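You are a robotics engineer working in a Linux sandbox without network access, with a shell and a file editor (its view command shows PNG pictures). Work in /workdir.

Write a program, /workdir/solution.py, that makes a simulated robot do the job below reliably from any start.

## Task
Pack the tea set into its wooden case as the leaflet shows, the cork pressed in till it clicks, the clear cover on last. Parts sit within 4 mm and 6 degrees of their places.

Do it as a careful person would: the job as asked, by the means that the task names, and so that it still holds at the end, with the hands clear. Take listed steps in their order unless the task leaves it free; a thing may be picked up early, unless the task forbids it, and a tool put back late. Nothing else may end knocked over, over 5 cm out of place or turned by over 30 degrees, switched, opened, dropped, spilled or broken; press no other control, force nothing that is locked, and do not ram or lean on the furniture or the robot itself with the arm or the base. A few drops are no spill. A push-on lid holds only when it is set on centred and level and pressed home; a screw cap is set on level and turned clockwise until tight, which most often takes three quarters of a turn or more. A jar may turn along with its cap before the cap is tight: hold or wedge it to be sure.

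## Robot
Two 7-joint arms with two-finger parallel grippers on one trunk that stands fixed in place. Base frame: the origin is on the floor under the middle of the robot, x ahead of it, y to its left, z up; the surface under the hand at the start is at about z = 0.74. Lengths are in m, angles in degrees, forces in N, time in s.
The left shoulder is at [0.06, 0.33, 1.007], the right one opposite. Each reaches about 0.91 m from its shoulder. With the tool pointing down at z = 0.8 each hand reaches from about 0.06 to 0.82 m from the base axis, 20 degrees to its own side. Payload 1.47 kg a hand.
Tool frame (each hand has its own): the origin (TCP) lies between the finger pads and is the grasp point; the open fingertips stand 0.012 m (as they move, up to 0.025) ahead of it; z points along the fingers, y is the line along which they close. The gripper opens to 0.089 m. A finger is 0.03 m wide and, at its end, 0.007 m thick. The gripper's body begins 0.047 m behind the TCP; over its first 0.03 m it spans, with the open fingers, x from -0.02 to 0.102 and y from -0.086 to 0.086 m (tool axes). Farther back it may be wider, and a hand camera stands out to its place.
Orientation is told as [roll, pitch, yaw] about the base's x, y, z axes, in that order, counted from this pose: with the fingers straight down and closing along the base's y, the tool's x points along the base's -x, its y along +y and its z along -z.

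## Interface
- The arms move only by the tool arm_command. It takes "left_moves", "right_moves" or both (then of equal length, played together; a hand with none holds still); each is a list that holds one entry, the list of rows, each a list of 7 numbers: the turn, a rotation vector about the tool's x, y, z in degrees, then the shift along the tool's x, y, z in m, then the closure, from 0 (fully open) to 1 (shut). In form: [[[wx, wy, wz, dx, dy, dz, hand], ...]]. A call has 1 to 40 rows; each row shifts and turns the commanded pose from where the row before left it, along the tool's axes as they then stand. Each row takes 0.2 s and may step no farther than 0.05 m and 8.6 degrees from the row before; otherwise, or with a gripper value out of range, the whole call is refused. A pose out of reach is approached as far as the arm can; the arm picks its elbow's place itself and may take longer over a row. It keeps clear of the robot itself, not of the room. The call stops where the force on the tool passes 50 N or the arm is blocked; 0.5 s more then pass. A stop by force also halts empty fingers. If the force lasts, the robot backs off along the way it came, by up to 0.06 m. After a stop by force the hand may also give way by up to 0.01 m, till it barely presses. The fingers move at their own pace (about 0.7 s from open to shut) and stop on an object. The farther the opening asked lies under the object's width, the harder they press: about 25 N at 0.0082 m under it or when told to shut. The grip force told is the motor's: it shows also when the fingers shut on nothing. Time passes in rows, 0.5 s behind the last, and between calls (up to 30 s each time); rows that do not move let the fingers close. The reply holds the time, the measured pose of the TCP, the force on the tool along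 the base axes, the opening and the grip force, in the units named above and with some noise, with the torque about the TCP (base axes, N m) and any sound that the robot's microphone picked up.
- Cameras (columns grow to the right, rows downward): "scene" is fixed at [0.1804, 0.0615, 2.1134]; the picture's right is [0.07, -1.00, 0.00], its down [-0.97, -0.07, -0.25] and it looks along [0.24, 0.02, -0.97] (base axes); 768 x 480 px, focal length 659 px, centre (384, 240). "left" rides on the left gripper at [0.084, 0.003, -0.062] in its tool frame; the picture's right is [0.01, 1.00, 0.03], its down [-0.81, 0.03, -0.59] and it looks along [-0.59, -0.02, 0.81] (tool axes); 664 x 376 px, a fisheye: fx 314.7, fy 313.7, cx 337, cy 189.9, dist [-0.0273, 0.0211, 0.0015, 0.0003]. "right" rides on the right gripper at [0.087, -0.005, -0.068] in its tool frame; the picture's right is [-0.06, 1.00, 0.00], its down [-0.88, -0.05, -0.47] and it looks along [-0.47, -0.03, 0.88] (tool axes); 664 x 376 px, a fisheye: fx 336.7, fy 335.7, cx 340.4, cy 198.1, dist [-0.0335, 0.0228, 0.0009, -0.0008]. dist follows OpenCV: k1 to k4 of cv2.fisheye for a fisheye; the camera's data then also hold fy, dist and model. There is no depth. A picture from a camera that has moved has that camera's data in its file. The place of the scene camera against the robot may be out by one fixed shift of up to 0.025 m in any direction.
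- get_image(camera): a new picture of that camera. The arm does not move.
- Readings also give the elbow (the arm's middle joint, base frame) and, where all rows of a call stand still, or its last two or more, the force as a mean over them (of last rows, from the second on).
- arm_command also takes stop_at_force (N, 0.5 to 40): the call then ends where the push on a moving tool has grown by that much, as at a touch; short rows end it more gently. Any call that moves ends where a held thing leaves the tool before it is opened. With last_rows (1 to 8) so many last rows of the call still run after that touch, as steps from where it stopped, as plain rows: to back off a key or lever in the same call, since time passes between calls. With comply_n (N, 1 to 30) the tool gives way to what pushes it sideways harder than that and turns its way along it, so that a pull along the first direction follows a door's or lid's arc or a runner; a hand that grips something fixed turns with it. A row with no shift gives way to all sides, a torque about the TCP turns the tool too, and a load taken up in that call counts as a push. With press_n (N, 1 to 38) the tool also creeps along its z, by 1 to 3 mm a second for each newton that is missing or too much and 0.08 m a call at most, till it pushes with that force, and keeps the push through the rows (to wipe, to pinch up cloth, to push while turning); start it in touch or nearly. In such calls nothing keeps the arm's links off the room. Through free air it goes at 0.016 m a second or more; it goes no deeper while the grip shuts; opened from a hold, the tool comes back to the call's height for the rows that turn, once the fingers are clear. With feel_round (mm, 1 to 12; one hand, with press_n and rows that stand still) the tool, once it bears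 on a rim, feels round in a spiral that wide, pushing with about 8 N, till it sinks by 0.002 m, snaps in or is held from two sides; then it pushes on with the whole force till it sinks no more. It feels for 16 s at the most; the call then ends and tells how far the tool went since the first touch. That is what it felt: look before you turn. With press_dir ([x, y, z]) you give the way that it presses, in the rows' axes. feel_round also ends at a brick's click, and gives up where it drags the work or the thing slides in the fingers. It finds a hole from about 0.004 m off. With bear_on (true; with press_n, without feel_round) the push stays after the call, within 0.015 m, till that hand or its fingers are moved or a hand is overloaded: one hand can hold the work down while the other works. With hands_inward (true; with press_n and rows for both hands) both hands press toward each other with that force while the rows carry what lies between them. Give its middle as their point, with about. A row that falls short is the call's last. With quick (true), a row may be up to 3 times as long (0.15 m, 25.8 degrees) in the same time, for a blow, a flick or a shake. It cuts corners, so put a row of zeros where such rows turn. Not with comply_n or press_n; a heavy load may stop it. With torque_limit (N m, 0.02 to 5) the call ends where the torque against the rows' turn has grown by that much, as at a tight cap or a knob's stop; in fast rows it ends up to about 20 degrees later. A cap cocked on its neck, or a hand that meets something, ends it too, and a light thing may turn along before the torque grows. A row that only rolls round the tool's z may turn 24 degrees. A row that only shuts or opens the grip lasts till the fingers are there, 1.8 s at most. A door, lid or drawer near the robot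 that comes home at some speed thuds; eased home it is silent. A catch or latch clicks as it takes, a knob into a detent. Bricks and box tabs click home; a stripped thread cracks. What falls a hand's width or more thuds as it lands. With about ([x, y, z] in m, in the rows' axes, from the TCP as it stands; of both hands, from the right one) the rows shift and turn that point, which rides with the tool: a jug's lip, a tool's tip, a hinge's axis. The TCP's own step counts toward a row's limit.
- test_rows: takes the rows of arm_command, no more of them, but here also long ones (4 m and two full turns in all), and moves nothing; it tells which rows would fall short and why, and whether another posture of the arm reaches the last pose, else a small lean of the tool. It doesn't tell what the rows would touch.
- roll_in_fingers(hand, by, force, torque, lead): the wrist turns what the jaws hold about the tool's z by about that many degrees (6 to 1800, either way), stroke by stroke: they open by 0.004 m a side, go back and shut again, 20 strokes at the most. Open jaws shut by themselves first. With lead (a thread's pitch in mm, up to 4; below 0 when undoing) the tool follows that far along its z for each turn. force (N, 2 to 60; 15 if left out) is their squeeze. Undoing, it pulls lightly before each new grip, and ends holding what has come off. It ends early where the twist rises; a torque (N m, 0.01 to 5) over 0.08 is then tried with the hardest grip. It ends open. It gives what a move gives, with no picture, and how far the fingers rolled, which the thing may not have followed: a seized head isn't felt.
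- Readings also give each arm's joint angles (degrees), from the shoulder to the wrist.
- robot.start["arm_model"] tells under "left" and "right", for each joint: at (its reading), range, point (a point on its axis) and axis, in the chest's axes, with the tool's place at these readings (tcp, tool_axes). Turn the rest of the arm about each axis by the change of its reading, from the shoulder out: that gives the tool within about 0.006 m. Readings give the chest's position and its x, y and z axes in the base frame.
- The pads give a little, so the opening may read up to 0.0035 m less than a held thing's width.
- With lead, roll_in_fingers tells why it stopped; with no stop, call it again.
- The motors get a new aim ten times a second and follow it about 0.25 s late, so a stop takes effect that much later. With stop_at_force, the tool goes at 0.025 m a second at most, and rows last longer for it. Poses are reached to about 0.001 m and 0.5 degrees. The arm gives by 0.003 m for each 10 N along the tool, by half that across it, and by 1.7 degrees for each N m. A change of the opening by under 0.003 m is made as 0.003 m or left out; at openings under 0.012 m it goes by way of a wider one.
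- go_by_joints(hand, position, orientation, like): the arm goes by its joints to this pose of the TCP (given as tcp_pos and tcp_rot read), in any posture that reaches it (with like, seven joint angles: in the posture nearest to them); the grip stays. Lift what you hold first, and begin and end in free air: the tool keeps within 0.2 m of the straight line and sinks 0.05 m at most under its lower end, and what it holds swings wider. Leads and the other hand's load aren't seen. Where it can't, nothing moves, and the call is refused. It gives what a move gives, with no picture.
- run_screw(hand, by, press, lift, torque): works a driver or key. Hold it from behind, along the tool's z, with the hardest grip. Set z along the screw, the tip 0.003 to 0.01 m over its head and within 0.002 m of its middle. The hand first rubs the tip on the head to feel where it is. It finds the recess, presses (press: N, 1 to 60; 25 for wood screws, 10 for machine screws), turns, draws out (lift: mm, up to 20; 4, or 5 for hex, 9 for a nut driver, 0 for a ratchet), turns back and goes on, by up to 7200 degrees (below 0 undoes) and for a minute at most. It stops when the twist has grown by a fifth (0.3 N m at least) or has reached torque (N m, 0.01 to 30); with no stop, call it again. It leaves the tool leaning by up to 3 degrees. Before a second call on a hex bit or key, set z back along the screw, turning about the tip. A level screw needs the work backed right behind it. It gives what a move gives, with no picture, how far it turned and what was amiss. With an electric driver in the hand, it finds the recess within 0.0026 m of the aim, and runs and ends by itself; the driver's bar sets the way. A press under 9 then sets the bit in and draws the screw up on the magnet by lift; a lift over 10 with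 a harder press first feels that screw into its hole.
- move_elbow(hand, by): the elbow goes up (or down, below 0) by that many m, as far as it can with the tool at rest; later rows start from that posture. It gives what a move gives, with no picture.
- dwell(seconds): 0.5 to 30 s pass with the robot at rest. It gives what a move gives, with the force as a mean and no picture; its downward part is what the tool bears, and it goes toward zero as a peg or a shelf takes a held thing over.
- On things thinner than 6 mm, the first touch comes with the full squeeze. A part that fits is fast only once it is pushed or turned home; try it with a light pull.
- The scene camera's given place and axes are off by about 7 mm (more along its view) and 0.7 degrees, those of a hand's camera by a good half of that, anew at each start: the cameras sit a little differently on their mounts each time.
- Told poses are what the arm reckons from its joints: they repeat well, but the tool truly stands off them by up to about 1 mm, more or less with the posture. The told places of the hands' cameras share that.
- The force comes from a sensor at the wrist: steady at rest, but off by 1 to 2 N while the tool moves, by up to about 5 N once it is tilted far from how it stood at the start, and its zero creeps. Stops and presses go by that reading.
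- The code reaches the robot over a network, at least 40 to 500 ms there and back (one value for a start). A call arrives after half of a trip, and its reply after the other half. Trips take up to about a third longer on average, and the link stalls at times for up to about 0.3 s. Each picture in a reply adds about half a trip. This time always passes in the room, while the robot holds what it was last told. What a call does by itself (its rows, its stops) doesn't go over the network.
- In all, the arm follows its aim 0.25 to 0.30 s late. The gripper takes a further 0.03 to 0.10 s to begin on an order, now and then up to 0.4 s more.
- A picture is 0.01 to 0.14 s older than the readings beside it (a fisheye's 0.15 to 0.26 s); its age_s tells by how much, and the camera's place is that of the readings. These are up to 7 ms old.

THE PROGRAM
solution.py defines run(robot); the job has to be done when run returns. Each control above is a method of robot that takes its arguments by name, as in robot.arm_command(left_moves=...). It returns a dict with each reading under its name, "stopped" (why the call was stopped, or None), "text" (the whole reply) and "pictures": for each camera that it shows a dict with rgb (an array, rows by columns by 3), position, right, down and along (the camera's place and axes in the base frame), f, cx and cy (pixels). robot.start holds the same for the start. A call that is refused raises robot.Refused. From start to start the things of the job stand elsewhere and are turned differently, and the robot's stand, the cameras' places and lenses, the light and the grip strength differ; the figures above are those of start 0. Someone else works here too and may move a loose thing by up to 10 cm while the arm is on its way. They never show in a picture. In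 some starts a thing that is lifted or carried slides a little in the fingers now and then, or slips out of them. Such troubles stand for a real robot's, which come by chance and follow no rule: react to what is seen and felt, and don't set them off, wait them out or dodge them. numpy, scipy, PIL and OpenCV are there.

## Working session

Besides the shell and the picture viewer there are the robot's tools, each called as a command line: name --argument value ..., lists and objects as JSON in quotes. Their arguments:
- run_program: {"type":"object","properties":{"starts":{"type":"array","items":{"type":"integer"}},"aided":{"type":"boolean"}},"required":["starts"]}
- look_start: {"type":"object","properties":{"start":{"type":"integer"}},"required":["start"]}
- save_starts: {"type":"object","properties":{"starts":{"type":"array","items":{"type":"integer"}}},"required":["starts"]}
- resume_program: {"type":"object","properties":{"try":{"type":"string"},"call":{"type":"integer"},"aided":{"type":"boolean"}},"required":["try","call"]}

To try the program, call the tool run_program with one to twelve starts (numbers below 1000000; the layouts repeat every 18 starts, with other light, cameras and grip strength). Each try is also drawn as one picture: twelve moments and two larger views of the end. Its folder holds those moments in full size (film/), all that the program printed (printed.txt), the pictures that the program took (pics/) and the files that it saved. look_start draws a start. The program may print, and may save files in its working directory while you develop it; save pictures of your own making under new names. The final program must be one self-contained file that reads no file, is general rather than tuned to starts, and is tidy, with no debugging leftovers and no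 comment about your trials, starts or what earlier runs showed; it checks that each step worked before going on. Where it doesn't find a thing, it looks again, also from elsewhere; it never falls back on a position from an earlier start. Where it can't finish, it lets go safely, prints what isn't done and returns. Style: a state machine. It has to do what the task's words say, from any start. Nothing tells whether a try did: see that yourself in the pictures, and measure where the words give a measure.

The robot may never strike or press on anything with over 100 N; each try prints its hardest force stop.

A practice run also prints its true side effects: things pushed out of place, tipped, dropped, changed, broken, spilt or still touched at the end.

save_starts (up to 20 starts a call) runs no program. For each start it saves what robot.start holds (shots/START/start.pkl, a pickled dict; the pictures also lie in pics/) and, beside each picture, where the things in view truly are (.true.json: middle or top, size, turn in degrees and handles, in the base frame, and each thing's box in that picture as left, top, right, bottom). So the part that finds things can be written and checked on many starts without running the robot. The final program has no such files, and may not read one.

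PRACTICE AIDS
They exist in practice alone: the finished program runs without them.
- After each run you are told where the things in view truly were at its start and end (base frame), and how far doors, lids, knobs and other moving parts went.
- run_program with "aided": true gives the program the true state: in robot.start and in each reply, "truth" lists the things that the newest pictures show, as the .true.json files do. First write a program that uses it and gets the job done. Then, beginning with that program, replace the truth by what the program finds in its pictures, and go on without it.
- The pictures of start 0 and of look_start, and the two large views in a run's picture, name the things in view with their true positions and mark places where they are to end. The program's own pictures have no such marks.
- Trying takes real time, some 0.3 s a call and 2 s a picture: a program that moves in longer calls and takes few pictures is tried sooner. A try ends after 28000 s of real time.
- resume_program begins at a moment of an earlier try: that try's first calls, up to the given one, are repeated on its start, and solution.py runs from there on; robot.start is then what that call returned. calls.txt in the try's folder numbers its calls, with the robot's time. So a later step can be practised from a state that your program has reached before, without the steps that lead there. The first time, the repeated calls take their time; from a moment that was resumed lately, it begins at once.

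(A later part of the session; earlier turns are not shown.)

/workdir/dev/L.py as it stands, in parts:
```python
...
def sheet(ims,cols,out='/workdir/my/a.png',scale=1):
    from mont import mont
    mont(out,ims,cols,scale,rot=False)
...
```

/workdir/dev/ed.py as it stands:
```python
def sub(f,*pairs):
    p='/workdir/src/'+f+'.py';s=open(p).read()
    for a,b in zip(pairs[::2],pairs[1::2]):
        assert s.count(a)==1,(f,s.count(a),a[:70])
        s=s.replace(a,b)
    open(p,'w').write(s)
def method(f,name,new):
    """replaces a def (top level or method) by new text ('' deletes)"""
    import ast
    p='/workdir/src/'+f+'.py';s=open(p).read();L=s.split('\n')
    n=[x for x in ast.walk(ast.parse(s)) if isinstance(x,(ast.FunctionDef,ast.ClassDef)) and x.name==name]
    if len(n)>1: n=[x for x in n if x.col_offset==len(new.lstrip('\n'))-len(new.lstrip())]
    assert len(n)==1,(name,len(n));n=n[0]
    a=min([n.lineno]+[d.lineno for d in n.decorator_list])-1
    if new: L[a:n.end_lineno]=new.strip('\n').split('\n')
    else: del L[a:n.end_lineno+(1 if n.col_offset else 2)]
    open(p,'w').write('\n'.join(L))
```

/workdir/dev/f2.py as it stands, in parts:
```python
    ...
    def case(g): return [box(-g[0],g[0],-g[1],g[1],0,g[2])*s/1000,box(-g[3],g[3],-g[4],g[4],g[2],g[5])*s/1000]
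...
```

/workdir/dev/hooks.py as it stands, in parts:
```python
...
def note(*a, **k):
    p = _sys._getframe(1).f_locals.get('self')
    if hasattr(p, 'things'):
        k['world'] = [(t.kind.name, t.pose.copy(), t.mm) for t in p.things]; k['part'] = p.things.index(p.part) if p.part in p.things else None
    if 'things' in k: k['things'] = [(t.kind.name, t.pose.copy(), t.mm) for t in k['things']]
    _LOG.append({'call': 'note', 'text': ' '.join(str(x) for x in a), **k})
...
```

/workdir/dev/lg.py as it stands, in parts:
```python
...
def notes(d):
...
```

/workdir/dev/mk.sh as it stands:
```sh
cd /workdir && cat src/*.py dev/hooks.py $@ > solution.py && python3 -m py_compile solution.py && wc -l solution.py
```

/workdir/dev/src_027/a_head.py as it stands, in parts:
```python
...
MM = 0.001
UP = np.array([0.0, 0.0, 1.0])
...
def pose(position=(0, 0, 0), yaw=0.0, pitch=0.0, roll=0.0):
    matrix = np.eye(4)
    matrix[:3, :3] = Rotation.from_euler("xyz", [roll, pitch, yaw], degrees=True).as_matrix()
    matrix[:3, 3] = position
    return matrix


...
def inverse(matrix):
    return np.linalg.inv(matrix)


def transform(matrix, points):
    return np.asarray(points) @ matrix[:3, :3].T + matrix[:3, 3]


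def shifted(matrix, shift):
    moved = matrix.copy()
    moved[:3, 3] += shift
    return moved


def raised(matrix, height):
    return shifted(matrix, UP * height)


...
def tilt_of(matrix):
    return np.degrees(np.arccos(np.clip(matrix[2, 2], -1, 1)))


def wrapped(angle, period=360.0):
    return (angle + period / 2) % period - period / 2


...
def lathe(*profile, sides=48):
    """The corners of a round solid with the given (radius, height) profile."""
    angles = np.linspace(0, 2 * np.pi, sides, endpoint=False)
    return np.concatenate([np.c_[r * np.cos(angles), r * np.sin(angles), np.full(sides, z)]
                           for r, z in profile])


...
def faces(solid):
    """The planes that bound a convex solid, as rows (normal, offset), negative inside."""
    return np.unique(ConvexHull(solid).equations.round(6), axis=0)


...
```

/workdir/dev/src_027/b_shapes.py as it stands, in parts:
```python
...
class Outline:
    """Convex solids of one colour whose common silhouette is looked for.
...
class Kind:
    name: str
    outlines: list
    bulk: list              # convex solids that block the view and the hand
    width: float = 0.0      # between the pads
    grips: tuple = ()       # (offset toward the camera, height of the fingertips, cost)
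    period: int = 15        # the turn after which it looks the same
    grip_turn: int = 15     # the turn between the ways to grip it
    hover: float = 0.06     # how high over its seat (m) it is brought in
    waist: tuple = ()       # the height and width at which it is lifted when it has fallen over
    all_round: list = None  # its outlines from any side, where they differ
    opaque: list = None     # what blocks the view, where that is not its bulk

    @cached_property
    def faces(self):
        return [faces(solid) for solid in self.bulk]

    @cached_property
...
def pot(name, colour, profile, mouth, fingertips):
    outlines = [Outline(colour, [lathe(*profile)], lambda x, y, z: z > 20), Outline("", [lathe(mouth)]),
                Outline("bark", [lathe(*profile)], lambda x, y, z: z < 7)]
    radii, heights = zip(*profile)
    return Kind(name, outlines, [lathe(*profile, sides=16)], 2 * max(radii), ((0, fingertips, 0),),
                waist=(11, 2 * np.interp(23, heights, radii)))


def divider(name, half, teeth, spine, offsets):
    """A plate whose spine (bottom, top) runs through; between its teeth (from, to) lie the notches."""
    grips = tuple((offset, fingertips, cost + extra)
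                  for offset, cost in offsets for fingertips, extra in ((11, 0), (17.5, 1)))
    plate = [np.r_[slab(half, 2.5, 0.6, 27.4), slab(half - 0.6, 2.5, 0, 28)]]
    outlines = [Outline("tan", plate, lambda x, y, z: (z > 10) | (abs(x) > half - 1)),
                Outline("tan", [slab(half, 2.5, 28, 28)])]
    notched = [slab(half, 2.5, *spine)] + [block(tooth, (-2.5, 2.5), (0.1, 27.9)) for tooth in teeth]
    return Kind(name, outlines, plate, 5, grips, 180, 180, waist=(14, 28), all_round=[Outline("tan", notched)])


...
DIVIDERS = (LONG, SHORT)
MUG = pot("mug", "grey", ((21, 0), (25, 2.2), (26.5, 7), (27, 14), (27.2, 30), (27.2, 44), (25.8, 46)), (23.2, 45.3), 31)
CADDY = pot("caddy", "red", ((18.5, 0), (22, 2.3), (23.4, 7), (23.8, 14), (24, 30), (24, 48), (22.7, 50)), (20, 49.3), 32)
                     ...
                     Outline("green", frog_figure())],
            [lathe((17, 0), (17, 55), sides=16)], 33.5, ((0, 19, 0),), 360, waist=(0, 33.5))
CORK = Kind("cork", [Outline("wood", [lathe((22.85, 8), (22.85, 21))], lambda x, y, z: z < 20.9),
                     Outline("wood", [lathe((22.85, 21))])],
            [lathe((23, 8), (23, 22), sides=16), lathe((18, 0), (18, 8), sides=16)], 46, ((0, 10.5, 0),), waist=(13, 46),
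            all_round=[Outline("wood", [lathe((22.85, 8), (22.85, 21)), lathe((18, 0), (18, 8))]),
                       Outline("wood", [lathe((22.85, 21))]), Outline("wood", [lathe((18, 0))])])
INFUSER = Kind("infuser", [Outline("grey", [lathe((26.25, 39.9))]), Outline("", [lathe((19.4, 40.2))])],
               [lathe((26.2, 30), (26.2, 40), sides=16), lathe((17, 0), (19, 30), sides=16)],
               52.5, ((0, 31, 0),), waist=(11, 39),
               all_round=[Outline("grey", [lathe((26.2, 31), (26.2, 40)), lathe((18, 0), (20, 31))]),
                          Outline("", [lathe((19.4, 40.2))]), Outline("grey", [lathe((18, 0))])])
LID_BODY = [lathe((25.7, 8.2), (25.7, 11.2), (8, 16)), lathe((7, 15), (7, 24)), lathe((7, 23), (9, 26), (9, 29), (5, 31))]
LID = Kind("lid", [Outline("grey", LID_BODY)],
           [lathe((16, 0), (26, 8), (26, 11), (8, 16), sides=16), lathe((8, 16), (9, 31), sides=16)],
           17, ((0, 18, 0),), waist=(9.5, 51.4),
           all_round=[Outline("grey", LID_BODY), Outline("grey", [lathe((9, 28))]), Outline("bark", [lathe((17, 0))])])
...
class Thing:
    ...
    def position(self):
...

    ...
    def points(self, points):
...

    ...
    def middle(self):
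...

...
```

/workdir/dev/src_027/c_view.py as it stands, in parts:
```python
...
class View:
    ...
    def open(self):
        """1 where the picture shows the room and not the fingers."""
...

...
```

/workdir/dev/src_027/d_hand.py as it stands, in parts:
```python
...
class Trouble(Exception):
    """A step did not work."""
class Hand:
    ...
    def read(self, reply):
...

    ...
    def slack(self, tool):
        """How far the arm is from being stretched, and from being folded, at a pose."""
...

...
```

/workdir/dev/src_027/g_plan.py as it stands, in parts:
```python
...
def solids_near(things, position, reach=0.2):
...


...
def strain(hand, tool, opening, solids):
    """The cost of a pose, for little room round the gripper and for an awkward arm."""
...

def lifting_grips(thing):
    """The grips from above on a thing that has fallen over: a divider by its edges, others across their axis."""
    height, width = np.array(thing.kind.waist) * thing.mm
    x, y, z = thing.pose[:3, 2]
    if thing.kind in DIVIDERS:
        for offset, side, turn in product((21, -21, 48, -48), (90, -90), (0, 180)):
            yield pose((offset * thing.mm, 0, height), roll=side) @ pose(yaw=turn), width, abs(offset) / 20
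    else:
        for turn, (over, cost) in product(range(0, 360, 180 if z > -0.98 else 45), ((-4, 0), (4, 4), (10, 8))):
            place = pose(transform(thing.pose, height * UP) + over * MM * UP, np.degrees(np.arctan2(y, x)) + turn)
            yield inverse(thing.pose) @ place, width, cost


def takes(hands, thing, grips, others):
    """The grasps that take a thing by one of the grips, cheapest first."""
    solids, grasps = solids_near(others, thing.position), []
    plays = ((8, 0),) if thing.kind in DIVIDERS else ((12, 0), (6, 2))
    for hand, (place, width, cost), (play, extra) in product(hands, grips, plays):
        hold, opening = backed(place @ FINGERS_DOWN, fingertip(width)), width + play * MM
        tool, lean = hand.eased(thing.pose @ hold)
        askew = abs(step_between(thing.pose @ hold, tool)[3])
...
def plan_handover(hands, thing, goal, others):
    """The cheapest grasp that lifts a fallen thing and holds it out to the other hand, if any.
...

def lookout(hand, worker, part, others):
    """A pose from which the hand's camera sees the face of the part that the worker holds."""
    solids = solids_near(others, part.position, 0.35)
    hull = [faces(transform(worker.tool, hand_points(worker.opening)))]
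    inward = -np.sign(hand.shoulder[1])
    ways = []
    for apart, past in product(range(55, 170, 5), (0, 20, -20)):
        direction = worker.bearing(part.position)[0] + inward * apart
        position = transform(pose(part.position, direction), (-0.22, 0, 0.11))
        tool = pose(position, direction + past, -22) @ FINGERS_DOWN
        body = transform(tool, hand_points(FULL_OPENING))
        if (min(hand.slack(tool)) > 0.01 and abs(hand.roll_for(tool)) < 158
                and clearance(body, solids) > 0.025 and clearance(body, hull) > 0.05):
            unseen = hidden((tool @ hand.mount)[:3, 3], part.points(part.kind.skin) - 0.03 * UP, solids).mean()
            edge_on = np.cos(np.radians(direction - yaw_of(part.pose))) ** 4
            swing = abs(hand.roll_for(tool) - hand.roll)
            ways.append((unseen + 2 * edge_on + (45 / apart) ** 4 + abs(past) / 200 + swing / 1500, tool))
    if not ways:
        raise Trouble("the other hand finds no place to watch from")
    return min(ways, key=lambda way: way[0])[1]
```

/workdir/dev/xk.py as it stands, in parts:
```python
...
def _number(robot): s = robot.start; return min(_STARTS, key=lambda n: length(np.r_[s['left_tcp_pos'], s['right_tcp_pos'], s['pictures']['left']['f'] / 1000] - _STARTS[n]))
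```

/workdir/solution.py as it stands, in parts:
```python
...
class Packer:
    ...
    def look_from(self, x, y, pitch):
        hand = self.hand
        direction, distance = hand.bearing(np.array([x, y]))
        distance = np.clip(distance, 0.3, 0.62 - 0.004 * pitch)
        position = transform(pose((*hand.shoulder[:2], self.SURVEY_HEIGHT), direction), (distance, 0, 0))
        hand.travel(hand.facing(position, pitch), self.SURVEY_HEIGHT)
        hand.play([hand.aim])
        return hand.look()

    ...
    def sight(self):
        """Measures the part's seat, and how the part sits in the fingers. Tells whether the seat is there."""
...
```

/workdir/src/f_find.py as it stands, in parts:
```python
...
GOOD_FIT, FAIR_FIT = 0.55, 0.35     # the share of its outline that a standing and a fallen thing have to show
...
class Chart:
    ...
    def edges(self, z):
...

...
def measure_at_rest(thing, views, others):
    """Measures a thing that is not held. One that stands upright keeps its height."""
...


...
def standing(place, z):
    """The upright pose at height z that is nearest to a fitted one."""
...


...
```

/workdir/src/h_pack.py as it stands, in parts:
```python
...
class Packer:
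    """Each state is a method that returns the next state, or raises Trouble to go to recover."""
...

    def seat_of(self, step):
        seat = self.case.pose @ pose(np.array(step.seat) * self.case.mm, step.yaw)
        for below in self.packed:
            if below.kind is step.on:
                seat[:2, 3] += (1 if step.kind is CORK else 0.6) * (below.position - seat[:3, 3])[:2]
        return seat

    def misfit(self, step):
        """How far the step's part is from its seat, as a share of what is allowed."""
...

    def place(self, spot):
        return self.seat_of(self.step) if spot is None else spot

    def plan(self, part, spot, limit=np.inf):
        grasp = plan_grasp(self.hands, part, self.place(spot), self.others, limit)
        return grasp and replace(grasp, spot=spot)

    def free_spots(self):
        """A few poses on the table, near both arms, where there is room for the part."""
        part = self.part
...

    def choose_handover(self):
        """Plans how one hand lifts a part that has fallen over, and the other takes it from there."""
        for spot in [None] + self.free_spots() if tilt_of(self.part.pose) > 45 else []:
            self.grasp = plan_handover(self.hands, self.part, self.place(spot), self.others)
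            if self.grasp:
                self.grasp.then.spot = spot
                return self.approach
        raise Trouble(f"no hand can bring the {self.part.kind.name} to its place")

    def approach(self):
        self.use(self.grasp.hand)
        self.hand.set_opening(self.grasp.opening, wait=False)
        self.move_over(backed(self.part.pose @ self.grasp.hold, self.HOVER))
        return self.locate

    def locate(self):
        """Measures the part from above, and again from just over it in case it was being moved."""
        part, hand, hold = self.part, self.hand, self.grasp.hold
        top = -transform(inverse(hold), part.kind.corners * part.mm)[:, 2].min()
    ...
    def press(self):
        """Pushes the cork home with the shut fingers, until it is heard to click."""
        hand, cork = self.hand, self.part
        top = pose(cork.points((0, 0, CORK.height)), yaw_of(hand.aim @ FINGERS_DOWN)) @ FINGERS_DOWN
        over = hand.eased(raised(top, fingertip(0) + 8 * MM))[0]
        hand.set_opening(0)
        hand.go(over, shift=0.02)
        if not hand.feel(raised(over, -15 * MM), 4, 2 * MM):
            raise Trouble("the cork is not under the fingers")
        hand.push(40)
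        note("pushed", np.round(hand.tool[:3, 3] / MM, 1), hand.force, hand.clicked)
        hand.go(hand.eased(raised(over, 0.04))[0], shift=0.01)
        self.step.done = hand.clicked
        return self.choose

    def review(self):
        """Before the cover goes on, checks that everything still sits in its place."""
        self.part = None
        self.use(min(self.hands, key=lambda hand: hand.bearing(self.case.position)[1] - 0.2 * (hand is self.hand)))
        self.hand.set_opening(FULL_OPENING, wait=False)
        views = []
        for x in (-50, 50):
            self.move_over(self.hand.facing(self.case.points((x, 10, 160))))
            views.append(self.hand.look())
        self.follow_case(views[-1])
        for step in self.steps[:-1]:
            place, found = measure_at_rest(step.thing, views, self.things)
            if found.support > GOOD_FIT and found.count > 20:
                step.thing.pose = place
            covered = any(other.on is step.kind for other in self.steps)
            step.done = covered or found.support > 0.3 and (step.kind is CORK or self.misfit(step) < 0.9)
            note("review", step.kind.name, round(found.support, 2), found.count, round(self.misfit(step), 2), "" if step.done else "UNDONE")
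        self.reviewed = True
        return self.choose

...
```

```bash
cd /workdir/dev; cat > e4.py <<'EOF'
from ed import *
sub('b_shapes','lathe((25.7, 8.2), (25.7, 11.2), (8, 16))','lathe((26, 8.2), (26, 11.2), (8, 16))',
'[Outline("grey", [lathe((26.25, 39.9))]), Outline("", [lathe((19.4, 40.2))])]','[Outline("grey", [lathe((26.1, 40.6))]), Outline("", [lathe((19.3, 40.9))])]')
method('h_pack','seat_of','''
    def seat_of(self, step):
        return self.case.pose @ pose(np.array(step.seat) * self.case.mm, step.yaw)
''')
method('h_pack','place','''
    def place(self, spot):
        """The spot, or else the seat, drawn a little toward the part that is under it."""
        seat = self.seat_of(self.step)
        for below in self.packed:
            if below.kind is self.step.on:
                seat[:2, 3] += 0.4 * (below.position - seat[:3, 3])[:2]
        return seat if spot is None else spot
''')
sub('h_pack','''        for step in self.steps[:-1]:
            place, found = measure_at_rest(step.thing, views, self.things)
            if found.support > GOOD_FIT and found.count > 20:
                step.thing.pose = place
            covered = any(other.on is step.kind for other in self.steps)
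            step.done = covered or found.support > 0.3 and (step.kind is CORK or self.misfit(step) < 0.9)
''','''        cork = next(thing for thing in self.packed if thing.kind is CORK)
        for step in reversed(self.steps[:-1]):
            place, found = measure_at_rest(step.thing, views, self.things)
            if step.kind is CADDY:
                step.thing.pose = standing(cork.pose, step.thing.position[2])
            elif step.kind is not INFUSER and found.support > GOOD_FIT and found.count > 15:
                step.thing.pose = place
            present = found.support > 0.3 or any(other.on is step.kind for other in self.steps)
            step.done = present and (step.kind is CORK or self.misfit(step) < 0.9)
''','''        self.step.done = hand.clicked
''','''        if hand.clicked:
            self.step.done, cork.pose = True, raised(cork.pose, -1.5 * MM)
''')
EOF
python3 e4.py; cat xk.py x4.py xp.py; cat t35.py; python3 t35.py 2>&1 | tail -30
```

```text
_STARTS = {0: [0.5025, 0.4114, 1.0115, 0.4629, -0.0065, 0.9794, 0.3147], 1: [0.3075, 0.4529, 0.9918, 0.4627, 0.0052, 1.0824, 0.3589], 2: [0.3651, 0.5265, 1.0828, 0.4615, 0.0382, 1.0123, 0.3489], 3: [0.4458, 0.4603, 1.0125, 0.4629, -0.0045, 1.0201, 0.3506], 4: [0.4137, 0.4465, 1.08, 0.3895, 0.0434, 1.0728, 0.32880000000000004], 5: [0.3732, 0.2735, 1.0877, 0.3881, -0.0527, 1.0509, 0.32980000000000004], 6: [0.4518, 0.2844, 0.9782, 0.4414, -0.139, 1.0366, 0.3533], 7: [0.1898, 0.7092, 0.994, 0.5012, 0.0153, 1.0072, 0.3162], 8: [0.3761, 0.4556, 1.0858, 0.3855, 0.0664, 1.0807, 0.3503], 9: [0.4265, 0.3807, 1.0244, 0.4618, -0.0341, 1.0377, 0.3504], 10: [0.409, 0.2179, 1.0751, 0.3848, -0.0724, 1.0559, 0.32030000000000003], 11: [0.3605, 0.5206, 1.068, 0.4548, 0.0842, 1.0332, 0.3476], 12: [0.4712, 0.4343, 0.9918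, 0.4623, 0.0244, 0.9934, 0.35710000000000003], 13: [0.3712, 0.5073, 1.0847, 0.4615, 0.0377, 0.9885, 0.3236], 14: [0.4201, 0.3296, 1.0089, 0.4609, -0.0417, 1.015, 0.3281], 15: [0.3551, 0.4633, 1.0908, 0.4588, 0.061, 0.9861, 0.3439], 16: [0.3632, 0.4652, 1.093, 0.4622, 0.017, 1.0724, 0.3476], 17: [0.3809, 0.0907, 1.077, 0.5585, -0.3262, 1.0116, 0.3552], 18: [0.3815, 0.3826, 1.0707, 0.4566, -0.0732, 0.9848, 0.3424], 19: [0.3823, 0.4711, 1.0095, 0.3838, 0.0772, 1.0589, 0.3317], 20: [0.3784, 0.49, 1.0828, 0.463, 0.0202, 0.9783, 0.3306], 21: [0.3975, 0.3969, 1.0893, 0.39, -0.0327, 1.071, 0.331], 22: [0.284, 0.4017, 1.013, 0.4627, 0.0146, 0.9976, 0.317], 23: [0.451, 0.3444, 1.0514, 0.506, -0.0887, 1.017, 0.30689999999999995], 24: [0.4613, 0.2675, 0.995, 0.4385, -0.148, 0.9849, 0.333], 25: [0.1894, 0.7087, 0.9845, 0.537, 0.0131, 0.9841, 0.3175], 26: [0.4077, 0.4939, 1.0644, 0.4627, 0.0132, 1.0899, 0.35669999999999996], 27: [0.4635, 0.4429, 1.0441, 0.4533, -0.0973, 1.018, 0.3267], 28: [0.428, 0.319, 1.0484, 0.495, -0.09, 1.0227, 0.3177], 29: [0.4376, 0.4995, 1.0487, 0.3895, 0.0407, 1.0713, 0.3425], 30: [0.4464, 0.4598, 0.9898, 0.4629, 0.0037, 0.9872, 0.3495], 31: [0.3679, 0.5513, 0.9874, 0.4616, 0.0371, 1.0083, 0.3547], 32: [0.4736, 0.4422, 1.0888, 0.385, -0.07, 1.0769, 0.334], 33: [0.3726, 0.5214, 1.0897, 0.4619, 0.0295, 1.0492, 0.3291], 34: [0.3988, 0.4295, 1.0796, 0.4624, 0.0148, 1.0287, 0.3195], 35: [0.4413, 0.1398, 1.0438, 0.4055, -0.2227, 1.0428, 0.3503], 36: [0.4452, 0.4134, 1.033, 0.4605, -0.0511, 0.9933, 0.32580000000000003], 37: [0.4168, 0.4872, 1.0142, 0.5183, 0.0086, 0.9834, 0.33030000000000004], 38: [0.1866, 0.71, 1.0626, 0.4605, 0.045, 0.9935, 0.3552], 39: [0.4576, 0.448, 1.0201, 0.4624, -0.0212, 1.0686, 0.32339999999999997], 40: [0.362, 0.4991, 1.0942, 0.4627, -0.008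, 1.0914, 0.3374], 41: [0.3813, 0.2625, 1.0883, 0.4592, -0.0623, 1.0054, 0.3346], 42: [0.385, 0.2568, 1.084, 0.4885, -0.1607, 0.9822, 0.33080000000000004], 43: [0.1889, 0.7095, 1.0913, 0.4622, 0.0097, 1.0776, 0.321], 44: [0.3541, 0.5025, 1.0577, 0.4571, 0.0725, 0.9896, 0.3462], 45: [0.3858, 0.3695, 1.0741, 0.4619, -0.0313, 0.9894, 0.3192], 46: [0.3892, 0.2504, 1.0831, 0.4566, -0.0769, 1.0218, 0.3549], 47: [0.4556, 0.4805, 0.994, 0.39, 0.0363, 1.053, 0.3461], 48: [0.4386, 0.4674, 1.0324, 0.3906, -0.0264, 1.0636, 0.339], 49: [0.3506, 0.4182, 1.0152, 0.3905, 0.0283, 1.0776, 0.3323], 50: [0.3749, 0.2712, 1.0889, 0.4622, -0.0298, 1.0197, 0.3349], 51: [0.367, 0.5252, 1.0879, 0.3889, 0.0478, 1.0595, 0.3342], 52: [0.3606, 0.5293, 1.0921, 0.4626, 0.0193, 1.0634, 0.3569], 53: [0.4424, 0.1375, 1.0355, 0.4189, -0.1975, 1.0904, 0.32830000000000004], 54: [0.4562, 0.4141, 0.9891, 0.3887, -0.0485, 1.0609, 0.3336], 55: [0.4378, 0.483, 1.0636, 0.3887, 0.0485, 1.067, 0.3404], 56: [0.4329, 0.4984, 1.0649, 0.4621, 0.0228, 1.0166, 0.3551], 57: [0.4356, 0.3706, 1.0001, 0.5412, -0.0403, 1.0292, 0.3442]}
def _number(robot): s = robot.start; return min(_STARTS, key=lambda n: length(np.r_[s['left_tcp_pos'], s['right_tcp_pos'], s['pictures']['left']['f'] / 1000] - _STARTS[n]))
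# recovery test: a part is let go once during the carry (or the belief about the case is shifted)
_rng = np.random.default_rng()
_carry = Packer.carry
def _drop_carry(self):
    hand, part = self.hand, self.part
    if not hasattr(self, '_set'):
        self._set = dict(_PLANS[_number(self.robot)]); last = max(self._set)
        if last < 12:
            for s in self.steps[last + 1:]: s.done = True
    i = self.steps.index(self.step)
    if not self.seating or i not in self._set: return _carry(self)
    how = self._set.pop(i)
    if how == 'case':
        self.move_case(shifted(self.case.pose @ pose(yaw=8), (-0.03, 0.06, 0))); note("DROP case belief"); return _carry(self)
    self.tries = 0
    goal = self.put_pose(part.kind.hover); Z = []
    if isinstance(how, tuple):      # lay it over on a free spot of the table
        solids = [s for t in self.others for s in t.solids()]
        spots = [p for p in block(np.arange(0.42, 0.62, 0.02), np.arange(-0.2, 0.21, 0.02) + hand.shoulder[1] * 0.6, (self.case.position[2] + 0.005,)) if (p[:2] @ self.table[:, :2].T + self.table[:, 2]).max() < 0.0]
        p = max(spots, key=lambda p: clearance(p[None], solids))
        goal = pose(p + UP * how[2], hand.bearing(p)[0] - 180, how[1], how[0]) @ FINGERS_DOWN
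        hand.travel(goal, 0.95); hand.held = None; hand.set_opening(hand.opening + 0.03); hand.go(raised(hand.aim, 0.06)); hand.set_opening(0)
        note("DROP", part.kind.name, how); raise Trouble("test drop")
    hand.travel = lambda g, z: Z.append(z); self.move_over(goal); del hand.travel
    poses = hand.through(hand.arc(goal, Z[0]) + [goal] * 4)
    k = next((i for i, p in enumerate(poses) if length((p - goal)[:2, 3]) < how), len(poses) - 2)
    rows = []
    for i, g in enumerate(poses[:k + 3]):
        s = step_between(hand.aim, g); hand.aim = g
        rows.append([float(v) for v in (*s[3:], *s[:3], 1 if i < k else 1 - max(hand.opening + 0.005, 0.012) / FULL_OPENING)])
    for i in range(-len(rows) % 40 and len(rows) % 40 - 40, len(rows), 40):
        hand.read(self.robot.arm_command(**{f"{hand.side}_moves": [rows[max(i, 0):i + 40]]}))
    hand.held = None; hand.aim = hand.tool; hand.set_opening(0)
    note("DROP", part.kind.name, how); raise Trouble("test drop")
Packer.carry = _drop_carry
_PLANS = {36: {9: 0.03, 10: 0.03, 12: 0.06},
          40: {3: 0.01, 6: -1, 7: -1, 10: 0.01, 11: -1, 12: 0.01},
          38: {4: 0.03, 12: 0.045}}
"""hand-over planner on random lying poses"""
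from lg import *
from multiprocessing import Pool
from collections import Counter
cv2.setNumThreads(1)
LIE={MUG:90,CADDY:90,CUP:80,FROG:90,INFUSER:77,CORK:90,LID:135}
def job(d):
    r=played(d);rng=np.random.default_rng(r.n);out=[];seen=set()
    for n,t,x,err,name,e in notes(r.dir):
        if not x.startswith('state carry') or KINDS[name] not in LIE or name in seen: continue
        seen.add(name);T=[Thing(KINDS[a],p,mm) for a,p,mm in e['world']];part=T[e['part']];O=[t for t in T if t is not part];c=T[0]
        S=[s for t in O for s in t.solids()]
        for k in range(4):
            for _ in range(300):
                P=pose(part.position+(c.position-part.position)*rng.uniform(0,.8)+rng.normal(size=3)*.02,rng.uniform(0,360),LIE[part.kind])@pose(yaw=rng.uniform(0,360))
                pts=transform(P,part.kind.corners*part.mm);P=raised(P,c.position[2]-pts[:,2].min());cl=clearance(transform(P,part.kind.corners*part.mm),S)
                if cl>0 and (k<2 or cl<0.003): break
            th=replace(part,pose=P);H=list(r.hands.values())
            st=[s for s in leaflet_steps() if s.kind is part.kind][0];goal=c.pose@pose(np.array(st.seat)*c.mm)
            t0=time.time();a=len(takes(H,th,lifting_grips(th),O));g=plan_handover(H,th,goal,O)
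            out.append((name,'free' if k<2 else 'touch','ok' if g else 'notake' if not a else 'nomeet',g.cost+g.then.cost if g else np.nan,time.time()-t0))
    return out
if __name__=='__main__':
    R=sum(Pool(2).map(job,['025_start42','025_start43','025_start46','025_start49','027_start59','027_start71'],1),[])
    for k in LIE:
        A=[r for r in R if r[0]==k.name];print(k.name,sorted(Counter(r[1]+' '+r[2] for r in A).items()),'cost %.0f'%np.nanmedian([r[3] for r in A]),'t %.1f'%np.mean([r[4] for r in A]))
mug [('free nomeet', 3), ('free notake', 2), ('free ok', 7), ('touch nomeet', 2), ('touch notake', 2), ('touch ok', 8)] cost 9 t 4.0
caddy [('free ok', 12), ('touch notake', 3), ('touch ok', 9)] cost 4 t 2.9
cup [('free nomeet', 2), ('free ok', 10), ('touch nomeet', 2), ('touch ok', 10)] cost 7 t 3.2
frog [('free notake', 1), ('free ok', 11), ('touch notake', 7), ('touch ok', 5)] cost 4 t 1.1
infuser [('free ok', 12), ('touch notake', 3), ('touch ok', 9)] cost 8 t 1.7
cork [('free notake', 3), ('free ok', 9), ('touch ok', 12)] cost 5 t 1.1
lid [('free nomeet', 4), ('free ok', 8), ('touch nomeet', 3), ('touch ok', 9)] cost 3 t 2.7
```

```bash
cd /workdir/runs; cat 026_start59/printed.txt; ls 026_start59 026_start59/film; ls 026_start59/pics | tail -12; ls | grep -v start | tail
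```

```text
Setback in locate: the long divider is not where it was.
Setback in locate: the mug is not where it was.
Setback in carry: the part slipped out of the fingers.
Setback in choose_handover: no hand can bring the mug to its place.
Setback in choose_handover: no hand can bring the mug to its place.
Setback in choose_handover: no hand can bring the mug to its place.
Setback in choose_handover: no hand can bring the mug to its place.
Not done: mug, cork, infuser, lid, cup, cup, cup, cover.
026_start59:
calls.txt
film
film.png
pics
printed.txt
solution.py

026_start59/film:
00_0s.png
01_26s.png
02_56s.png
03_79s.png
04_128s.png
05_185s.png
06_221s.png
07_282s.png
08_330s.png
09_395s.png
10_493s.png
11_560s.png
321_right.json
321_right.png
324_right.json
324_right.png
329_right.json
329_right.png
332_right.json
332_right.png
338_right.json
338_right.png
341_right.json
341_right.png
```

```bash
cd /workdir/dev; python3 -c "
from L import *
fs=sorted(glob.glob('../runs/026_start59/pics/*.png'),key=lambda f:int(os.path.basename(f).split('_')[0]))[-6:]
sheet([cv2.imread(f)[::-1,::-1] for f in fs[:3]]+[cv2.resize(cv2.imread('../runs/026_start59/film/11_560s.png'),(664,376))],2)"
```

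```text
(no output)
```

View /workdir/my/a.png

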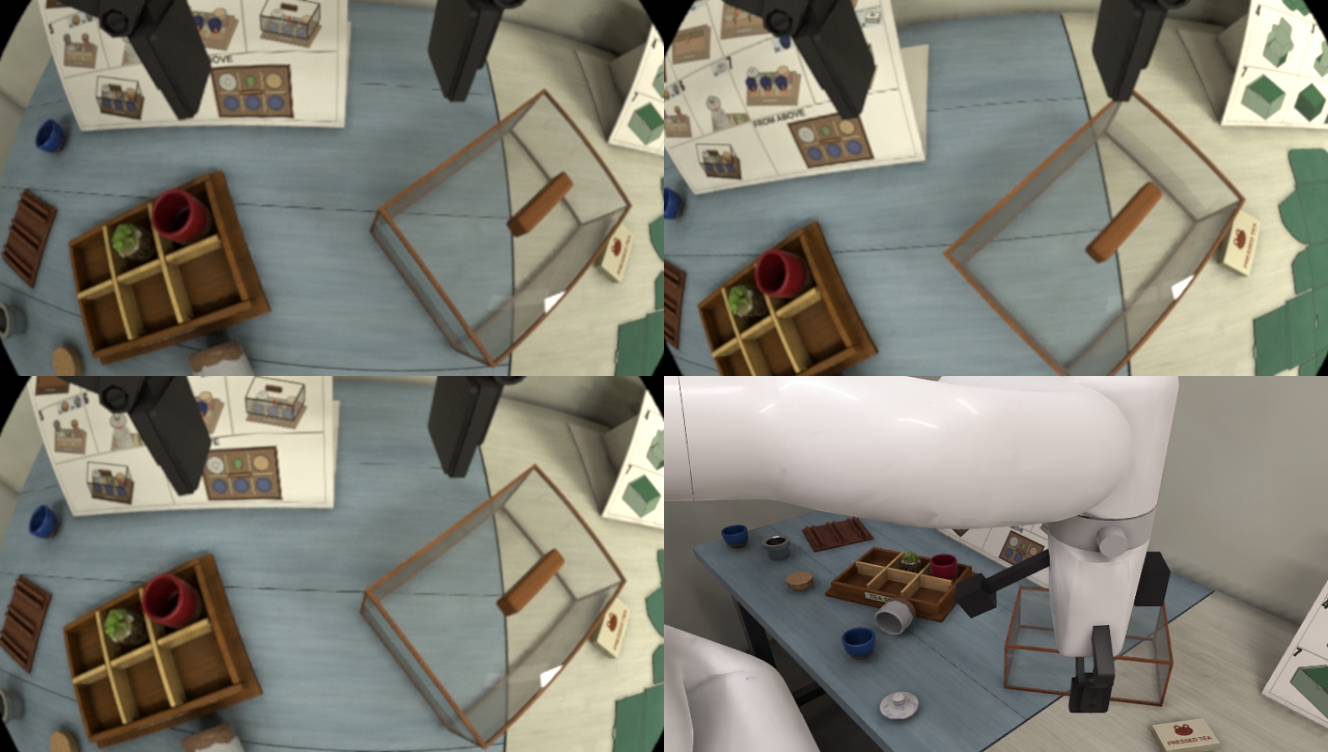

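```bash
cd /workdir/dev; cat > e5.py <<'EOF'
from ed import *
method('g_plan','lifting_grips','''
def lifting_grips(thing):
    """The grips from above on a thing that has fallen over.

    A divider is taken by its edges. The others are taken across their axis, or else from end to end.
    """
    kind, mm = thing.kind, thing.mm
    if kind in DIVIDERS:
        for offset, side, turn in product((21, -21, 48, -48), (90, -90), (0, 180)):
            place = pose((offset * mm, 0, kind.height / 2 * mm), roll=side) @ pose(yaw=turn)
            yield place, kind.height * mm, abs(offset) / 20
        return
    turns = range(0, 360, 180 if tilt_of(thing.pose) < 168 else 45)
    ways = [(height, width, turn, 3 * rank) for rank, (height, width) in enumerate(kind.waists) for turn in turns]
    if abs(tilt_of(thing.pose) - 90) < 25:
        ways += [(kind.height / 2, kind.height, turn, 10) for turn in (90, -90)]
    for (height, width, turn, cost), (over, extra) in product(ways, ((-4, 0), (4, 4), (10, 8))):
        place = pose(thing.points(height * UP) + over * MM * UP, heading_of(thing.pose) + turn)
        yield inverse(thing.pose) @ place, width * mm, cost + extra
''')
sub('a_head','def wrapped(','''def heading_of(matrix):
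    """The direction in which a tipped pose's z axis points."""
    return np.degrees(np.arctan2(matrix[1, 2], matrix[0, 2]))


def wrapped(''')
sub('b_shapes','''    waist: tuple = ()       # the height and width at which it is lifted when it has fallen over''',
'''    waists: tuple = ()      # (height, width) at which it is lifted when it has fallen over, best first''',
'waist=(11, 2 * np.interp(23, heights, radii)))','waists=[(z, 2 * np.interp(min(z + 12, 39), heights, radii)) for z in (11, 23, 35)])',
' waist=(14, 28),','','waist=(0, 33.5)','waists=((0, 33.5), (14, 33.5), (27, 33.5))','waist=(13, 46)','waists=((13, 46), (4, 46), (23, 46))',
'waist=(11, 39)','waists=((11, 39), (26, 52.5), (40, 52.5))','waist=(9.5, 51.4)','waists=((9.5, 52), (1, 52), (18, 52))')
sub('g_plan','def lookout(','''def plan_shift(hands, thing, spots, others):
    """The cheapest grasp that moves a fallen thing, as it lies, to a free spot and turns it crosswise, if any."""
    centred = pose(yaw=-heading_of(thing.pose)) @ shifted(thing.pose, -thing.middle())
    lying = raised(centred, -transform(centred, thing.kind.corners * thing.mm)[:, 2].min())
    for grasp, spot, heading in product(takes(hands, thing, lifting_grips(thing), others), spots, (90, -90)):
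        goal = pose(spot[:3, 3], heading) @ lying
        tool, solids = goal @ inverse(grasp.held), solids_near(others, spot[:3, 3])
        if min(grasp.hand.slack(tool)) >= 0 and strain(grasp.hand, tool, grasp.opening, solids) < 4:
            return replace(grasp, spot=goal)
    return None


def lookout(''')
method('h_pack','choose_handover','''
    def choose_handover(self):
        """Plans how one hand lifts a part that has fallen over, and the other takes it from there.

        Where it lies badly for that, it is first laid on a free spot.
        """
        part, spots = self.part, self.free_spots()
        if tilt_of(part.pose) > 45:
            for spot in [None] + spots[:2]:
                self.grasp = plan_handover(self.hands, part, self.place(spot), self.others)
                if self.grasp:
                    self.grasp.then.spot = spot
                    return self.approach
            self.grasp = plan_shift(self.hands, part, spots, self.others)
        if not self.grasp:
            raise Trouble(f"no hand can bring the {part.kind.name} to its place")
        return self.approach
''')
EOF
python3 e5.py; python3 - <<'EOF'
s=open('t35.py').read()
s=s.replace("""            out.append((name,'free' if k<2 else 'touch','ok' if g else 'notake' if not a else 'nomeet',""","""            pk=Packer.__new__(Packer);pk.hands=H;pk.things=O+[th];pk.part=th;pk.case=c;pk.table=faces(np.concatenate([t.points(t.kind.corners)[:,:2] for t in T0]))
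            sp=[] if g else pk.free_spots();g2=not g and plan_shift(H,th,sp,O)
            out.append((name,'free' if k<2 else 'touch',('ok' if abs(g.width/th.mm-th.kind.height)>.01 else 'okE') if g else ('shift' if abs(g2.width/th.mm-th.kind.height)>.01 else 'shiftE') if g2 else 'notake' if not a else 'nomeet%d'%len(sp),""")
s=s.replace("    for n,t,x,err,name,e in notes(r.dir):\n","    for n,t,x,err,name,e in notes(r.dir):\n        if x.startswith('found'): T0=[Thing(KINDS[a],p,mm) for a,p,mm in e['world']]\n")
open('t35.py','w').write(s)
EOF
python3 t35.py 2>&1 | tail -30
```

```text
mug [('free ok', 8), ('free shift', 3), ('free shiftE', 1), ('touch notake', 1), ('touch ok', 7), ('touch shift', 2), ('touch shiftE', 2)] cost 6 t 4.0
caddy [('free ok', 11), ('free okE', 1), ('touch ok', 6), ('touch okE', 6)] cost 4 t 3.1
cup [('free ok', 10), ('free shift', 2), ('touch ok', 8), ('touch okE', 2), ('touch shift', 1), ('touch shiftE', 1)] cost 7 t 3.3
frog [('free ok', 11), ('free okE', 1), ('touch ok', 8), ('touch okE', 3), ('touch shiftE', 1)] cost 6 t 1.6
infuser [('free ok', 10), ('free okE', 2), ('touch notake', 2), ('touch ok', 6), ('touch okE', 3), ('touch shift', 1)] cost 8 t 1.8
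cork [('free notake', 1), ('free ok', 8), ('free okE', 3), ('touch ok', 10), ('touch okE', 2)] cost 5 t 1.4
lid [('free ok', 8), ('free shift', 4), ('touch ok', 8), ('touch shift', 4)] cost 3 t 3.4
```

```bash
cd /workdir/dev; cat > e6.py <<'EOF'
from ed import *
sub('g_plan','def lifting_grips(thing):','def lifting_grips(thing, by_ends=False):',
'The others are taken across their axis, or else from end to end.','The others are taken across their axis, or at need by their ends.',
'if abs(tilt_of(thing.pose) - 90) < 25:','if by_ends and abs(tilt_of(thing.pose) - 90) < 25:',
'product(takes(hands, thing, lifting_grips(thing), others), spots, (90, -90))','product(takes(hands, thing, lifting_grips(thing, True), others), spots, (90, -90))')
sub('h_pack','''        hand = self.hand
        if not self.sight():
''','''        hand = self.hand
        if tilt_of(self.goal()) < 45 and not self.sight():
''')
EOF
python3 e6.py; python3 t35.py; for f in ../runs/0*_start*/solution.py; do grep -A2 "^_PLANS" $f | tr -d '\n ' | sed "s|^|$(echo $f | cut -d/ -f3 | cut -c1-3) |"; echo; done | grep PLANS | sort -u
```

```text
mug [('free ok', 8), ('free shift', 3), ('free shiftE', 1), ('touch notake', 1), ('touch ok', 8), ('touch shift', 2), ('touch shiftE', 1)] cost 7 t 4.1
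caddy [('free ok', 12), ('touch ok', 9), ('touch shiftE', 3)] cost 4 t 3.0
cup [('free ok', 10), ('free shift', 2), ('touch ok', 10), ('touch shift', 1), ('touch shiftE', 1)] cost 7 t 3.7
frog [('free ok', 12), ('touch ok', 8), ('touch shiftE', 4)] cost 4 t 1.7
infuser [('free ok', 12), ('touch notake', 2), ('touch ok', 8), ('touch shift', 1), ('touch shiftE', 1)] cost 8 t 1.9
cork [('free notake', 1), ('free ok', 10), ('free shiftE', 1), ('touch ok', 12)] cost 5 t 1.4
lid [('free ok', 8), ('free shift', 4), ('touch ok', 8), ('touch shift', 4)] cost 3 t 3.7
021 _PLANS={28:{0:(45,0,0.06),1:(-45,0,0.06),2:0.01},33:{0:0.01,1:'case',2:-1,3:(0,-50,0.05)}}
022 _PLANS={34:{3:(0,-68,0.06),4:(0,-65,0.06),5:-1,6:0.06,9:(0,-68,0.06),12:0.03},36:{4:-1,5:(0,-68,0.07),7:(0,-68,0.06),8:-1,9:0.03,12:0.06},40:{3:0.01,6:-1,7:-1,8:(0,-50,0.05),10:0.01,11:-1,12:0.01},
023 _PLANS={36:{9:0.03,10:0.03,12:0.06},40:{3:0.01,6:-1,7:-1,10:0.01,11:-1,12:0.01},38:{4:0.03,12:0.045}}
```

```bash
cd /workdir/dev; python3 lg.py 022_start3[46] "^DROP|^check fallen|TROUB|state offer" | cut -c1-120 | head -50; cat >> x4.py <<'EOF'
_FORCE = []
_ch = Packer.choose_handover; _lg = lifting_grips
def _choose_handover(self):
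    global lifting_grips
    how = _PLANS[_number(self.robot)].get(self.steps.index(self.step))
    if isinstance(how, tuple) and len(how) > 3 and self.step not in _FORCE and tilt_of(self.part.pose) > 45:
        _FORCE.append(self.step)
        if how[3] == 'E': lifting_grips = lambda t, e=False: [g for g in _lg(t, True) if abs(g[1] - t.kind.height * t.mm) < 1e-6]
        self.grasp = plan_shift(self.hands, self.part, self.free_spots(), self.others); lifting_grips = _lg
        note("FORCED", how[3], bool(self.grasp))
        if self.grasp: return self.approach
    return _ch(self)
Packer.choose_handover = _choose_handover
_so = Packer.seat_of
def _seat_of(self, step):
    off = _PLANS[_number(self.robot)].get(13) and not hasattr(self, '_rv') and step.kind in (CADDY, CORK, MUG, INFUSER, LID)
    return _so(self, step) @ pose((0.0035, 0.003, 0)) if off else _so(self, step)
Packer.seat_of = _seat_of
_rv = Packer.review
def review(self): self._rv = 1; return _rv(self)
Packer.review = review
EOF
cat > xp.py <<'EOF'
_PLANS = {51: {3: (0, -80, 0.06, 'E'), 4: (0, -80, 0.05), 5: (0, -80, 0.06)},
          52: {5: (0, -80, 0.06, 'S'), 6: (0, -80, 0.055), 7: (0, -80, 0.055)},
          53: {9: (0, -80, 0.055), 10: (0, -80, 0.055, 'S')},
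          54: {13: 1}}
EOF
sh mk.sh dev/xk.py dev/x4.py dev/xp.py
```

```text
== 022_start34
165 DROP caddy (0, -68, 0.06) caddy 
165 TROUBLE _drop_carry test drop caddy 
173 check fallen  ERR 0.0 -0.4 0.8 0.0 0.0 0.0
204 DROP frog (0, -65, 0.06) frog 
204 TROUBLE _drop_carry test drop frog 
212 check fallen  ERR -0.3 -0.3 1.2 -1.0 0.0 0.0
240 DROP mug -1 mug 
240 TROUBLE _drop_carry test drop mug 
248 check fallen  ERR 0.6 -0.1 0.0 0.0 0.0 0.0
276 DROP cork 0.06 cork 
276 TROUBLE _drop_carry test drop cork 
284 check fallen  ERR 0.1 -0.3 0.8 0.0 177.3 180.0
293 state offer cork  
372 TROUBLE _drop_carry the left arm met something on its way cup 
443 TROUBLE locate the cover is not where it was cover 
461 DROP cover 0.03 cover 
461 TROUBLE _drop_carry test drop cover 
469 check fallen  ERR -0.5 0.1 -0.2 -0.4 26.8 27.0
564 TROUBLE back_off the cover does not go in cover 
568 TROUBLE aim the left arm does not reach cover 
572 TROUBLE aim the left arm does not reach cover 
576 TROUBLE aim the left arm does not reach cover 
580 TROUBLE aim the left arm does not reach cover 
584 TROUBLE aim the left arm does not reach cover 
588 TROUBLE aim the left arm does not reach cover 
592 TROUBLE aim the left arm does not reach cover 
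596 TROUBLE aim the left arm does not reach cover 
600 TROUBLE aim the left arm does not reach cover 
== 022_start36
155 DROP frog -1 frog 
155 TROUBLE _drop_carry test drop frog 
163 check fallen  ERR -0.1 0.0 0.7 0.3 0.0 0.0
193 DROP mug (0, -68, 0.07) mug 
193 TROUBLE _drop_carry test drop mug 
291 TROUBLE _drop_carry the left arm does not reach infuser 
331 DROP lid -1 lid 
331 TROUBLE _drop_carry test drop lid 
339 check fallen  ERR 0.3 0.2 1.8 0.0 0.0 0.0
362 TROUBLE locate the cup is not where it was cup 
380 DROP cup 0.03 cup 
380 TROUBLE _drop_carry test drop cup 
388 check fallen  ERR -0.4 0.1 2.0 0.0 79.6 79.0
388 TROUBLE choose_handover no hand gets hold of the fallen cup cup 
399 check fallen  ERR -0.6 0.2 2.0 0.0 79.2 79.0
399 TROUBLE choose_handover no hand gets hold of the fallen cup cup 
410 check fallen  ERR -0.5 0.2 2.2 0.0 79.2 79.0
410 TROUBLE choose_handover no hand gets hold of the fallen cup cup 
421 check fallen  ERR -0.4 -0.0 1.8 0.0 79.1 79.0
421 TROUBLE choose_handover no hand gets hold of the fallen cup cup 
2051 solution.py
```

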